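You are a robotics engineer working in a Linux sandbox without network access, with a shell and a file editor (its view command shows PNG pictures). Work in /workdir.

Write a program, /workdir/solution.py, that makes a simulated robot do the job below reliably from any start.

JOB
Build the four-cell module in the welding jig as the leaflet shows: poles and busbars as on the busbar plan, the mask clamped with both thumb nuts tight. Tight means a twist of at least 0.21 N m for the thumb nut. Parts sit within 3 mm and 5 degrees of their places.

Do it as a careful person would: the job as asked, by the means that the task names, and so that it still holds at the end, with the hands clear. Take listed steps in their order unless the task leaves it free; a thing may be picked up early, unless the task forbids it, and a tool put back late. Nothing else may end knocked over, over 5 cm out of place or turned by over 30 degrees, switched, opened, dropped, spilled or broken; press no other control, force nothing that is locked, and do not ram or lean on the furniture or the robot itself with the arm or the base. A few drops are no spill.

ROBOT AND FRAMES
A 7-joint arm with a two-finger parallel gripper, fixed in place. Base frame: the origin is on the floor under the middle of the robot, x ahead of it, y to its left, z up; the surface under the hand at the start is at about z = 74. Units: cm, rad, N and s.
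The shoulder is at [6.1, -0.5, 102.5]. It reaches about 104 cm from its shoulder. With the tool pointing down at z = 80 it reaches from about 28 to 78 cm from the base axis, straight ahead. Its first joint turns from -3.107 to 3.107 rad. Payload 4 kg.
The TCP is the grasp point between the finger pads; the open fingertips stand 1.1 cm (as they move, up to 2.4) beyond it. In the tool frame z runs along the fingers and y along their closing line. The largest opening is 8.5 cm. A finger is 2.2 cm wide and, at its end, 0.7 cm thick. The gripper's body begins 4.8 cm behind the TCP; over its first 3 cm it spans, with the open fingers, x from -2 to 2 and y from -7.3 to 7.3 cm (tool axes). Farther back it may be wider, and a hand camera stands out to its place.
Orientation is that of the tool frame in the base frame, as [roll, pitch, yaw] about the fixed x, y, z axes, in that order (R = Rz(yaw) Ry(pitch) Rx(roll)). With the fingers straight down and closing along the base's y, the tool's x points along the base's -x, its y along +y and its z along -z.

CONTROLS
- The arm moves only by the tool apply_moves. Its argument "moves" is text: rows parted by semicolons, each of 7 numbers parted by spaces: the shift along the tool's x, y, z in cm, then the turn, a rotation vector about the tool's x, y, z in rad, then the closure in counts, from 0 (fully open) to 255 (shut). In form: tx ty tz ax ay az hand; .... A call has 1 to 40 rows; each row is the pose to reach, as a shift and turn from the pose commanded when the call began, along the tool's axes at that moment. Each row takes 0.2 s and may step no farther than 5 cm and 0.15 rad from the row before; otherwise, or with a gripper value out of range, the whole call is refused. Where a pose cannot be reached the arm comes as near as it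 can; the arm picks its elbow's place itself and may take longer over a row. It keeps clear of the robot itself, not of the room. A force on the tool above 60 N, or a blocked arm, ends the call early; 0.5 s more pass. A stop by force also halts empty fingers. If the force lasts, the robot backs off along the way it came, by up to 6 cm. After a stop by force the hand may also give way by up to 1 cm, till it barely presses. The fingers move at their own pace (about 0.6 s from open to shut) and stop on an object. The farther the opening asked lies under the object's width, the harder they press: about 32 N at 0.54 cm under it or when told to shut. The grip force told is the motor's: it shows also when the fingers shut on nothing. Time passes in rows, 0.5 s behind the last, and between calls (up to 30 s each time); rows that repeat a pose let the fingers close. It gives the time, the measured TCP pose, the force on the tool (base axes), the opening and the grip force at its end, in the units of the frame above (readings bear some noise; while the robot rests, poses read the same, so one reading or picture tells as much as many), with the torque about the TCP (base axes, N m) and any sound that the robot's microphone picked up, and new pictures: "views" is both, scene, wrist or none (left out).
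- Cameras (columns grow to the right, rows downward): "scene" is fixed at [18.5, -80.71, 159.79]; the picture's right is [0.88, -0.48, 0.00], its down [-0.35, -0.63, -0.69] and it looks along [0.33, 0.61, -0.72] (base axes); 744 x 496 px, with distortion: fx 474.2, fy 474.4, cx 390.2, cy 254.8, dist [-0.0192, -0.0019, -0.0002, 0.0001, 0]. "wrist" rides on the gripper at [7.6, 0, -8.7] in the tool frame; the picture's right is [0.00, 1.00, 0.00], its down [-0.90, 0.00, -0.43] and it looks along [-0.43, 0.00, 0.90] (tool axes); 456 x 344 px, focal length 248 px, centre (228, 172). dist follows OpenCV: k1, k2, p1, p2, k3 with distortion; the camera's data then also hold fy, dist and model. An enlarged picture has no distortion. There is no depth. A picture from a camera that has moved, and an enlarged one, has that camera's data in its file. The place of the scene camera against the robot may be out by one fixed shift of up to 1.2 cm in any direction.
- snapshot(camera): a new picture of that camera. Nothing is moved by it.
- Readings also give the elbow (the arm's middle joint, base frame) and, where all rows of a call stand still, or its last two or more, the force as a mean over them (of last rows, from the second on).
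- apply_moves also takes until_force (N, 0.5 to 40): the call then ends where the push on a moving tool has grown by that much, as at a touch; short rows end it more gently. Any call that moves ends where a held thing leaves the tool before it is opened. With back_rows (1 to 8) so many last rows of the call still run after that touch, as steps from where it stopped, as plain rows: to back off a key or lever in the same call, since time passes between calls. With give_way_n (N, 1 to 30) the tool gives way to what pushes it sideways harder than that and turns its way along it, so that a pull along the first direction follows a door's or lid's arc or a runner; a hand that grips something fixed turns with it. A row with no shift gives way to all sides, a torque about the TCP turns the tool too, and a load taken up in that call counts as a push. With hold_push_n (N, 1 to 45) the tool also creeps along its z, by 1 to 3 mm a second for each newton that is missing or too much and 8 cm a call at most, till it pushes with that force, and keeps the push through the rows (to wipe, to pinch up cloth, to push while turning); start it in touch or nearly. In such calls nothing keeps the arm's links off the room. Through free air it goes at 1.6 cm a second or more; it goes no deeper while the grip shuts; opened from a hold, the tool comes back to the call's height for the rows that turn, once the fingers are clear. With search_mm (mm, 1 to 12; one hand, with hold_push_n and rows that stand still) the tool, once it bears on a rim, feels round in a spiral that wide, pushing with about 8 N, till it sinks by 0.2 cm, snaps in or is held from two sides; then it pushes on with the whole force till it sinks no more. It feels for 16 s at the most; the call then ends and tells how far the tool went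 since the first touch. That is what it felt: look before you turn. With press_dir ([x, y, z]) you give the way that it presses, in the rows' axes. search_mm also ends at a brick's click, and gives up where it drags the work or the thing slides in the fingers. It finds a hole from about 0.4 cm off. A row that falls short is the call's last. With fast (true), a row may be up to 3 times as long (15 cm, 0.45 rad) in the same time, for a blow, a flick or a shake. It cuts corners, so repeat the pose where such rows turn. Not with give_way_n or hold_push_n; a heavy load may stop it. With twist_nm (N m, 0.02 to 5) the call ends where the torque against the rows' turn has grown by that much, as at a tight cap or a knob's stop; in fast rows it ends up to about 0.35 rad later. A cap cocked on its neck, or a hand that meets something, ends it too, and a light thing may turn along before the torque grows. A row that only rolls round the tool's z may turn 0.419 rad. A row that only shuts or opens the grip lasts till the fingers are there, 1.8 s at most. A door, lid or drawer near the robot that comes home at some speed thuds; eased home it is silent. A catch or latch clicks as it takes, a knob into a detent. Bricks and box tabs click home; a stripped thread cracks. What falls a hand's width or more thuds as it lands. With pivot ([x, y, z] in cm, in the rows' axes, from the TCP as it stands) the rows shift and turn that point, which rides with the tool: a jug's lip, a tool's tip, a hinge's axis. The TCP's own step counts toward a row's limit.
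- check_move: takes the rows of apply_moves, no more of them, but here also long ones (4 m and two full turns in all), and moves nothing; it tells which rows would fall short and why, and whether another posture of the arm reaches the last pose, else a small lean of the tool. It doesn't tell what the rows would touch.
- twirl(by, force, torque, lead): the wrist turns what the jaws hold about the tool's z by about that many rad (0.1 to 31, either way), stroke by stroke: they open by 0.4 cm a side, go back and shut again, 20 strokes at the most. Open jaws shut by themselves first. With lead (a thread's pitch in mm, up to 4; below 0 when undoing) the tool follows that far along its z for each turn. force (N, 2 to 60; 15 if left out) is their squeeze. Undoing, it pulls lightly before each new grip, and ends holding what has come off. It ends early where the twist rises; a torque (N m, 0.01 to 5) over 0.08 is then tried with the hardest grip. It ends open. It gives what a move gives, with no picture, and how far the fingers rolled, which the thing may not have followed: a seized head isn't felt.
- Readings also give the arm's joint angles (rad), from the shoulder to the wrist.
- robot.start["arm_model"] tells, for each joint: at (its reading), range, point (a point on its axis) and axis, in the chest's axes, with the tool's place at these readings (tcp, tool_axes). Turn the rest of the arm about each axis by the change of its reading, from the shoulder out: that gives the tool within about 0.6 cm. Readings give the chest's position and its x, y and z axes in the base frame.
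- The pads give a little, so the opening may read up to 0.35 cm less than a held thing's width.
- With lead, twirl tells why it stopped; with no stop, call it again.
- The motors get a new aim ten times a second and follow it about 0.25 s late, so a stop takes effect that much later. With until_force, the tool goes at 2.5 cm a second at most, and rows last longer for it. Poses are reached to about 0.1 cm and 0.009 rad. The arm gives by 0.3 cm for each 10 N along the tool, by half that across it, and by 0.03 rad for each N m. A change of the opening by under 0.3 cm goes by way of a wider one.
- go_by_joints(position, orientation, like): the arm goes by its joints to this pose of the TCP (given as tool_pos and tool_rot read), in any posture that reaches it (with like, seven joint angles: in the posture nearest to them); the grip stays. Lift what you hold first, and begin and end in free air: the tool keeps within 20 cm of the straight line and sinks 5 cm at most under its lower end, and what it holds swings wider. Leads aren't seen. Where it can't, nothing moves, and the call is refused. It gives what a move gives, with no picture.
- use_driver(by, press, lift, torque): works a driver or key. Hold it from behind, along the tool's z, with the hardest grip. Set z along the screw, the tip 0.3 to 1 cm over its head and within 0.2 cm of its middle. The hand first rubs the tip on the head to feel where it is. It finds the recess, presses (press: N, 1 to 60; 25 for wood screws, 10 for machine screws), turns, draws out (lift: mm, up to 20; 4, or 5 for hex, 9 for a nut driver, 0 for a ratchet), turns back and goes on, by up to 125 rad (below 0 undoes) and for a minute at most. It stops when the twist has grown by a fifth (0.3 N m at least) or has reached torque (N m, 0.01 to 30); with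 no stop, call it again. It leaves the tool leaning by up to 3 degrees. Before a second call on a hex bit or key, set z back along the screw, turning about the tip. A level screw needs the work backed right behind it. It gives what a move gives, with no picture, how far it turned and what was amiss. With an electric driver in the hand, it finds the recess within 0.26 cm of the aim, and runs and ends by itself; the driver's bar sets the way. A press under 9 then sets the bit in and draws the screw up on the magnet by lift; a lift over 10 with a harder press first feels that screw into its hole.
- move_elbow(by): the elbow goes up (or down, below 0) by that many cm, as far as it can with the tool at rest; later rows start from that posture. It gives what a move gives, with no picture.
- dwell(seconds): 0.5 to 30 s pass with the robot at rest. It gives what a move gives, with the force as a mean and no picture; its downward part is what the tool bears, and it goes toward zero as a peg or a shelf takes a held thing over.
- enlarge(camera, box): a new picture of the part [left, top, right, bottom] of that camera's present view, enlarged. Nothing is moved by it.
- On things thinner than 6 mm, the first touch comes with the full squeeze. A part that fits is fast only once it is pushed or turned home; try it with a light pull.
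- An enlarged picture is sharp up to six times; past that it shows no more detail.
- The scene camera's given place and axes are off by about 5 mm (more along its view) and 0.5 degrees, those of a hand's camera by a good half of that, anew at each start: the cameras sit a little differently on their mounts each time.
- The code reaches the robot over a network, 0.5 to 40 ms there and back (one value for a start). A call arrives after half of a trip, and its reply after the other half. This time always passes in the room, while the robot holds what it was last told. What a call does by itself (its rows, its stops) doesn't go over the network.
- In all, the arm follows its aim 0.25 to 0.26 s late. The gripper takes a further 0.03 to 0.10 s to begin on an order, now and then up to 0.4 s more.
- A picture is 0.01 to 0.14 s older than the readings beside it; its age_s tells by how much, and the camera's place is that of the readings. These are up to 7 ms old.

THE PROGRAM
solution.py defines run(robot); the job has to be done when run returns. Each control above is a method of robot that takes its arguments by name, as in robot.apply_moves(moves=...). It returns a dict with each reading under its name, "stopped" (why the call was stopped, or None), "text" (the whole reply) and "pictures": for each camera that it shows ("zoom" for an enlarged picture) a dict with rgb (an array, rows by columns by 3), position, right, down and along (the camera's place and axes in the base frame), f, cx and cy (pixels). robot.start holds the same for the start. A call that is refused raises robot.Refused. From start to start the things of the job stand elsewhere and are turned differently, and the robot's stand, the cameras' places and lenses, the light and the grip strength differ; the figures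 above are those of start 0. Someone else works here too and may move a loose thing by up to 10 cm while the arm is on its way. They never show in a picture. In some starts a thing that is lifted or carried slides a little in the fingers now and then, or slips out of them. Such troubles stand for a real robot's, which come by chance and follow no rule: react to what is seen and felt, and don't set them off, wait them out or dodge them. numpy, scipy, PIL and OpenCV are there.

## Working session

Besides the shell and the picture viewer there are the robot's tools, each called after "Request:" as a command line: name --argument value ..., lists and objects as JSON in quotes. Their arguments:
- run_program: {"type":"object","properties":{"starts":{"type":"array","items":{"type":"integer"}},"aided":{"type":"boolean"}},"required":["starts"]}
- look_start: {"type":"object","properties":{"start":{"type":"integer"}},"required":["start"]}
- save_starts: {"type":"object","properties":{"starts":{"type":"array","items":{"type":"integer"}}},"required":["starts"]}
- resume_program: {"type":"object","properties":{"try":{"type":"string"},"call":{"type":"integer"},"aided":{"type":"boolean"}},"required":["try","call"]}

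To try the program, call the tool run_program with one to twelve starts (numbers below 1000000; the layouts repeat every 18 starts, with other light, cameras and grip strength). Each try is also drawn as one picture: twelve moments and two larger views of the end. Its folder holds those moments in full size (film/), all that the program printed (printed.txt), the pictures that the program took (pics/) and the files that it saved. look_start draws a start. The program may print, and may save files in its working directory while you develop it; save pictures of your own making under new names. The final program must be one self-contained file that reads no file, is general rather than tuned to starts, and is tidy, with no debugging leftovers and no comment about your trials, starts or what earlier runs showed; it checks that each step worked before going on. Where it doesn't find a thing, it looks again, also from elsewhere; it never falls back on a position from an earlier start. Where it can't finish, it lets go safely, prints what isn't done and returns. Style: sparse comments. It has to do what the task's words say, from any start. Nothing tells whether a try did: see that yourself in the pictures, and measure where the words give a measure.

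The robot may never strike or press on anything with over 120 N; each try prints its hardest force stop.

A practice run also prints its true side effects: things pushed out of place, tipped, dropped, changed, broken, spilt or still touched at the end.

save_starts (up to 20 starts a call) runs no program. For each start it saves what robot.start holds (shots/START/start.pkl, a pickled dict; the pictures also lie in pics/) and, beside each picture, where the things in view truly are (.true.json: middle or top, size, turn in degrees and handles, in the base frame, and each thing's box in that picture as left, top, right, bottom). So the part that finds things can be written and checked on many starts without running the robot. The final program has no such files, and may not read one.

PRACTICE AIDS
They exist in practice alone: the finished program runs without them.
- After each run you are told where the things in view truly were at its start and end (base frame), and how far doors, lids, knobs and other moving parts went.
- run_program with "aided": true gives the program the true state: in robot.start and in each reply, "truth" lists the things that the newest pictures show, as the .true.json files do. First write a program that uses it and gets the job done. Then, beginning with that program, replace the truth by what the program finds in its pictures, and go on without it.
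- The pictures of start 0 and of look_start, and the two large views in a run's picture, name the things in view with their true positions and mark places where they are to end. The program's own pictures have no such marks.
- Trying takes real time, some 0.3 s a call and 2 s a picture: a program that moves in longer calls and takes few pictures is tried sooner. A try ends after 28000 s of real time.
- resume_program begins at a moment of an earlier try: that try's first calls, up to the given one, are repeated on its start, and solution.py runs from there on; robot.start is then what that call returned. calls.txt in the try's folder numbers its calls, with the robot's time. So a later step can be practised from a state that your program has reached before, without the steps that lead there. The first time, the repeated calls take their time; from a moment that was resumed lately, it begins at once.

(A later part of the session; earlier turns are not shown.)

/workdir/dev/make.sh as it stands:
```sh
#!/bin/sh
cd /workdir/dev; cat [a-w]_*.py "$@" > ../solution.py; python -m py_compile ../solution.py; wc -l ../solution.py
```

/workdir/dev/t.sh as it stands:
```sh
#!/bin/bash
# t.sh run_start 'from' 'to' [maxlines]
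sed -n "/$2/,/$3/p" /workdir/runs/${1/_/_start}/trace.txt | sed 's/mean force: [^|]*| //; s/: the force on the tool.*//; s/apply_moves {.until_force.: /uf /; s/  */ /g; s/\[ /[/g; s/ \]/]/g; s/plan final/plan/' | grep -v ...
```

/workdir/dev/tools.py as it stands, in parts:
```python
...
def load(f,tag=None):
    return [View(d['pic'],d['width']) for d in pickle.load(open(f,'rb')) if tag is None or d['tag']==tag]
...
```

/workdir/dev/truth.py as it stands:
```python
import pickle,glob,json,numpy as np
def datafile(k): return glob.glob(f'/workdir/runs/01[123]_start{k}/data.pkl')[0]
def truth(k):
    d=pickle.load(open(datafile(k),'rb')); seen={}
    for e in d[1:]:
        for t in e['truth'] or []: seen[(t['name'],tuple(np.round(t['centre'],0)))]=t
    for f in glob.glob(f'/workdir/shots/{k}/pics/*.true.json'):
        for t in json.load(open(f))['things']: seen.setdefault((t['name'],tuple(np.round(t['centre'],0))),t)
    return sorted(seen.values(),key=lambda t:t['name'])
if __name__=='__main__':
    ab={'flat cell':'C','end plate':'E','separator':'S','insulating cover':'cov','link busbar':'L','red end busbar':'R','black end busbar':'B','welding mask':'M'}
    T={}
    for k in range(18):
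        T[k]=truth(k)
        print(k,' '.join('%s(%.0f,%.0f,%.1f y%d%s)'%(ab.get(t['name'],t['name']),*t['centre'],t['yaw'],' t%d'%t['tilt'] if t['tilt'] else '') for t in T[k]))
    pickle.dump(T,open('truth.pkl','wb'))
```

```bash
cd /workdir/dev; export OMP_NUM_THREADS=1; (python find_all.py 0 4 5 6 10 12 > /tmp/f1.txt 2>&1 & python find_all.py 13 14 16 3 11 17 > /tmp/f2.txt 2>&1; wait); cat /tmp/f1.txt /tmp/f2.txt | cut -c1-250; python - <<'E'
import pickle,numpy as np
for k in (0,4,5,6,10,12,13,14,16,3,11,17):
    a,b=(pickle.load(open(f'/workdir/dev/{d}world{k}.pkl','rb'))[3] for d in ('old/worlds/',''))
    for n,T,s in a:
        if n in('cell','end plate','jig'):
            mid=lambda T:T[:3,3]+5.5*T[:3,2]
            c=min((x for x in b if x[0]==n),key=lambda x:np.linalg.norm(mid(x[1])-mid(T)))
            if c[1][:3,2]@T[:3,2]<.9 or n!='end plate' and c[1][:3,1]@T[:3,1]<.9: print(k,n,mid(T).round(0),T[:3,2].round(1),T[:3,1].round(1),'%.2f'%s,'->',c[1][:3,2].round(1),c[1][:3,1].round(1),'%.2f'%c[2])
E
```

```text
0 jig 0.65 tray 0.91 rack 0.63 leaf 0.65 plan 0.84 wall 0.00 | cel 0.63 0.63 0.58 0.57 | end 0.69 0.66 | cov 0.61 | sep 0.63 0.58 0.59 | mas 0.73 | thu 0.71 0.65 59s
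4 jig 0.72 tray 0.75 rack 0.64 leaf 0.77 plan 0.79 wall 0.00 | cel 0.76 0.73 0.70 0.63 | end 0.71 0.70 | cov 0.71 | sep 0.64 0.60 0.60 | mas 0.80 | thu 0.76 0.72 68s
5 jig 0.58 tray 0.80 rack 0.57 leaf 0.82 plan 0.87 wall 0.00 | cel 0.65 0.61 0.57 0.48 | end 0.62 0.60 | cov 0.57 | sep 0.55 0.50 MISS | mas 0.69 | thu 0.66 0.62 65s
6 jig 0.67 tray 0.92 rack 0.64 leaf 0.84 plan 0.87 wall 0.00 | cel 0.64 0.62 0.62 0.61 | end 0.71 0.65 | cov 0.64 | sep 0.65 0.63 0.58 | mas 0.76 | thu 0.74 0.66 64s
10 jig 0.68 tray 0.87 rack 0.64 leaf 0.63 plan 0.81 wall 0.00 | cel 0.73 0.59 0.55 0.52 | end 0.63 0.58 | cov 0.63 | sep 0.65 0.62 0.66 | mas 0.73 | thu 0.66 0.65 65s
12 jig 0.68 tray 0.74 rack 0.60 leaf 0.83 plan 0.78 wall 0.00 | cel 0.68 0.63 0.62 0.59 | end 0.74 0.68 | cov 0.74 | sep 0.66 0.69 0.59 | mas 0.75 | thu 0.74 0.65 70s
13 jig 0.72 tray 0.92 rack 0.66 leaf 0.72 plan 0.83 wall 0.00 | cel 0.78 0.71 0.66 0.60 | end 0.69 0.66 | cov 0.67 | sep 0.66 0.62 0.60 | mas 0.81 | thu 0.73 0.68 65s
14 jig 0.72 tray 0.92 rack 0.66 leaf 0.85 plan 0.86 wall 0.00 | cel 0.72 0.61 0.66 0.61 | end 0.70 0.65 | cov 0.74 | sep 0.73 0.73 0.59 | mas 0.75:#0(0.2,t4/0) | thu 0.76 0.74 75s
16 jig 0.73 tray 0.79 rack 0.66 leaf 0.79 plan 0.86 wall 0.00 | cel 0.71 0.67 0.66 0.63 | end 0.78 0.74 | cov 0.75 | sep 0.70 0.68 0.69 | mas 0.77 | thu 0.70 0.69 60s
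3 jig 0.70 tray 0.81 rack 0.62 leaf 0.78 plan 0.85 wall 0.00 | cel 0.76 0.73 0.62 0.55 | end 0.67 0.55 | cov 0.70 | sep 0.62 0.60 0.57 | mas 0.69 | thu 0.74 0.61t26 79s
11 jig 0.68 tray 0.90 rack 0.63 leaf 0.71 plan 0.83 wall 0.00 | cel 0.68 0.63 0.55 0.54 | end 0.78 0.68 | cov 0.61 | sep 0.58 0.58 0.56 | mas 0.71 | thu 0.69 0.64 73s
17 jig 0.72 tray 0.75 rack 0.66 leaf 0.71 plan 0.91 wall 0.00 | cel 0.71 0.69 0.65 0.58 | end 0.75 0.62 | cov 0.71 | sep 0.65 0.55 0.55 | mas 0.78 | thu 0.69 0.63 84s
```

```bash
cd /workdir/dev; python -m pyflakes ../solution.py 2>/dev/null | head -3; ./make.sh x_dev.py; python -m pyflakes ../solution.py 2>&1 | head; mkdir -p old/v6; cp [a-x]_*.py old/v6/
```

```text
2384 ../solution.py
python3.13: No module named pyflakes
```

Request:
run_program --starts '[73,82]'

```text
start 73: the program ran to its end; ended at 3677 s after 1534 calls; force stops 0; side effects: none; picture: runs/021_start73/film.png
truly, at the start (base frame, cm): flat cell middle [44.3, -6.1, 80.0], turned -13.0 degrees; flat cell middle [40.7, 24.3, 80.0], turned 162.0 degrees; flat cell middle [75.4, -3.3, 80.0], turned 39.0 degrees; flat cell middle [56.2, 8.9, 80.8], turned -17.0 degrees; end plate middle [62.3, 37.4, 80.0], turned -137.0 degrees; end plate middle [78.7, 14.9, 80.0], turned -5.0 degrees; separator middle [64.5, 17.7, 79.7], turned -90.0 degrees; separator middle [64.5, 13.9, 79.7], turned -90.0 degrees; separator middle [64.5, 10.1, 79.7], turned -90.0 degrees; insulating cover middle [59.5, -41.5, 76.0], turned -90.0 degrees; link busbar middle [51.8, -33.9, 75.8], turned -90.0 degrees; link busbar middle [53.5, -41.5, 76.4], turned -90.0 degrees; link busbar middle [53.5, -49.0, 76.4], turned -90.0 degrees; red end busbar middle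 [48.5, -34.0, 76.4], turned -90.0 degrees; black end busbar middle [48.5, -41.5, 76.4], turned -90.0 degrees; welding mask middle [72.3, -40.9, 75.6], turned 72.0 degrees
truly, at the end (base frame, cm): flat cell middle [61.0, -6.3, 81.2], turned -90.0 degrees; flat cell middle [61.0, -9.4, 81.2], turned 90.0 degrees; flat cell middle [61.0, -15.6, 81.2], turned 91.0 degrees; flat cell middle [61.0, -12.4, 81.2], turned -90.0 degrees; end plate middle [61.0, -3.7, 81.2], turned 90.0 degrees; end plate middle [61.0, -18.2, 81.2], turned 90.0 degrees; separator middle [61.0, -14.0, 80.1], turned -90.0 degrees; separator middle [61.0, -10.9, 80.1], turned -90.0 degrees; separator middle [61.0, -7.9, 80.1], turned -90.0 degrees; insulating cover middle [61.1, -11.0, 86.4], turned 90.0 degrees; link busbar middle [62.6, -13.9, 87.3], turned -88.0 degrees; link busbar middle [62.6, -7.9, 87.3], turned -90.0 degrees; link busbar middle [59.4, -11.0, 87.3], turned 88.0 degrees; red end busbar middle [59.3, -5.0, 87.3], turned 90.0 degrees; welding mask middle [61.0, -10.9, 88.8], turned 90.0 degrees; thumb nut middle [41.4, -53.5, 74.8], turned -11.0 degrees
Setback: the red end busbar is not down in its seat.
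Setback: the red end busbar is not down in its seat.
Setback: the red end busbar is not down in its seat.
Setback: the mask slipped out of the fingers.
Setback: the mask is not down in its seat.
Setback: no mask is in sight.
Setback: no mask is in sight.
Setback: no mask is in sight.
Setback: no mask is in sight.
Setback: no mask is in sight.
Setback: no mask is in sight.
Not done: fitting 1 x mask, fitting 2 x thumb nut, tightening the thumb nuts

start 82: the program ran to its end; ended at 4266 s after 1510 calls; force stops 0; side effects: none; picture: runs/021_start82/film.png
truly, at the start (base frame, cm): flat cell middle [73.3, 4.4, 80.0], turned 105.0 degrees; flat cell middle [51.0, 6.3, 76.1], turned 4.0 degrees; flat cell middle [74.0, -3.4, 80.0], turned -58.0 degrees; flat cell middle [47.6, -7.7, 80.0], turned 126.0 degrees; end plate middle [76.6, 15.7, 80.0], turned -52.0 degrees; end plate middle [41.2, 0.6, 80.0], turned 3.0 degrees; separator middle [64.5, 22.7, 79.7], turned -90.0 degrees; separator middle [64.5, 18.9, 79.7], turned -90.0 degrees; separator middle [64.5, 15.1, 79.7], turned -90.0 degrees; insulating cover middle [59.5, -36.5, 76.0], turned -90.0 degrees; link busbar middle [51.1, -29.5, 75.7], turned -91.0 degrees; link busbar middle [53.7, -36.4, 76.4], turned -94.0 degrees; link busbar middle [53.5, -44.0, 76.4], turned -90.0 degrees; red end busbar middle [48.5, -29.0, 76.4], turned -90.0 degrees; black end busbar middle [46.2, -35.7, 75.7], turned -96.0 degrees; welding mask middle [73.1, -35.6, 75.5], turned 113.0 degrees
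truly, at the end (base frame, cm): flat cell middle [61.0, -7.5, 81.2], turned -90.0 degrees; flat cell middle [61.0, -1.4, 81.2], turned -90.0 degrees; flat cell middle [61.0, -10.6, 81.2], turned 90.0 degrees; flat cell middle [61.0, -4.5, 81.2], turned 90.0 degrees; end plate middle [61.0, -13.2, 81.2], turned -90.0 degrees; end plate middle [61.0, 1.3, 81.2], turned -90.0 degrees; separator middle [61.0, -9.1, 80.1], turned 90.0 degrees; separator middle [61.0, -6.0, 80.1], turned -90.0 degrees; separator middle [61.0, -2.9, 80.1], turned -90.0 degrees; insulating cover middle [61.0, -6.0, 86.4], turned 90.0 degrees; link busbar middle [62.7, -9.0, 87.3], turned 90.0 degrees; link busbar middle [62.6, -2.9, 87.3], turned -90.0 degrees; link busbar middle [59.4, -6.0, 87.3], turned -90.0 degrees; red end busbar middle [59.4, -0.1, 87.3], turned -90.0 degrees; black end busbar middle [46.2, -35.7, 75.7], turned -96.0 degrees; welding mask middle [73.1, -35.6, 75.5], turned 113.0 degrees
Setback: the cell is no longer where it was.
Setback: the cell is no longer where it was.
Setback: the cell lies otherwise than it seemed.
Setback: the link busbar is no longer where it was.
Setback: no black end busbar is in sight.
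Setback: the black end busbar is no longer where it was.
Setback: what seemed a black end busbar cannot be gripped.
Setback: no black end busbar is in sight.
Setback: no black end busbar is in sight.
Setback: no black end busbar is in sight.
Setback: no black end busbar is in sight.
Setback: no black end busbar is in sight.
Not done: fitting 1 x black end busbar, fitting 1 x mask, fitting 2 x thumb nut, tightening the thumb nuts
```

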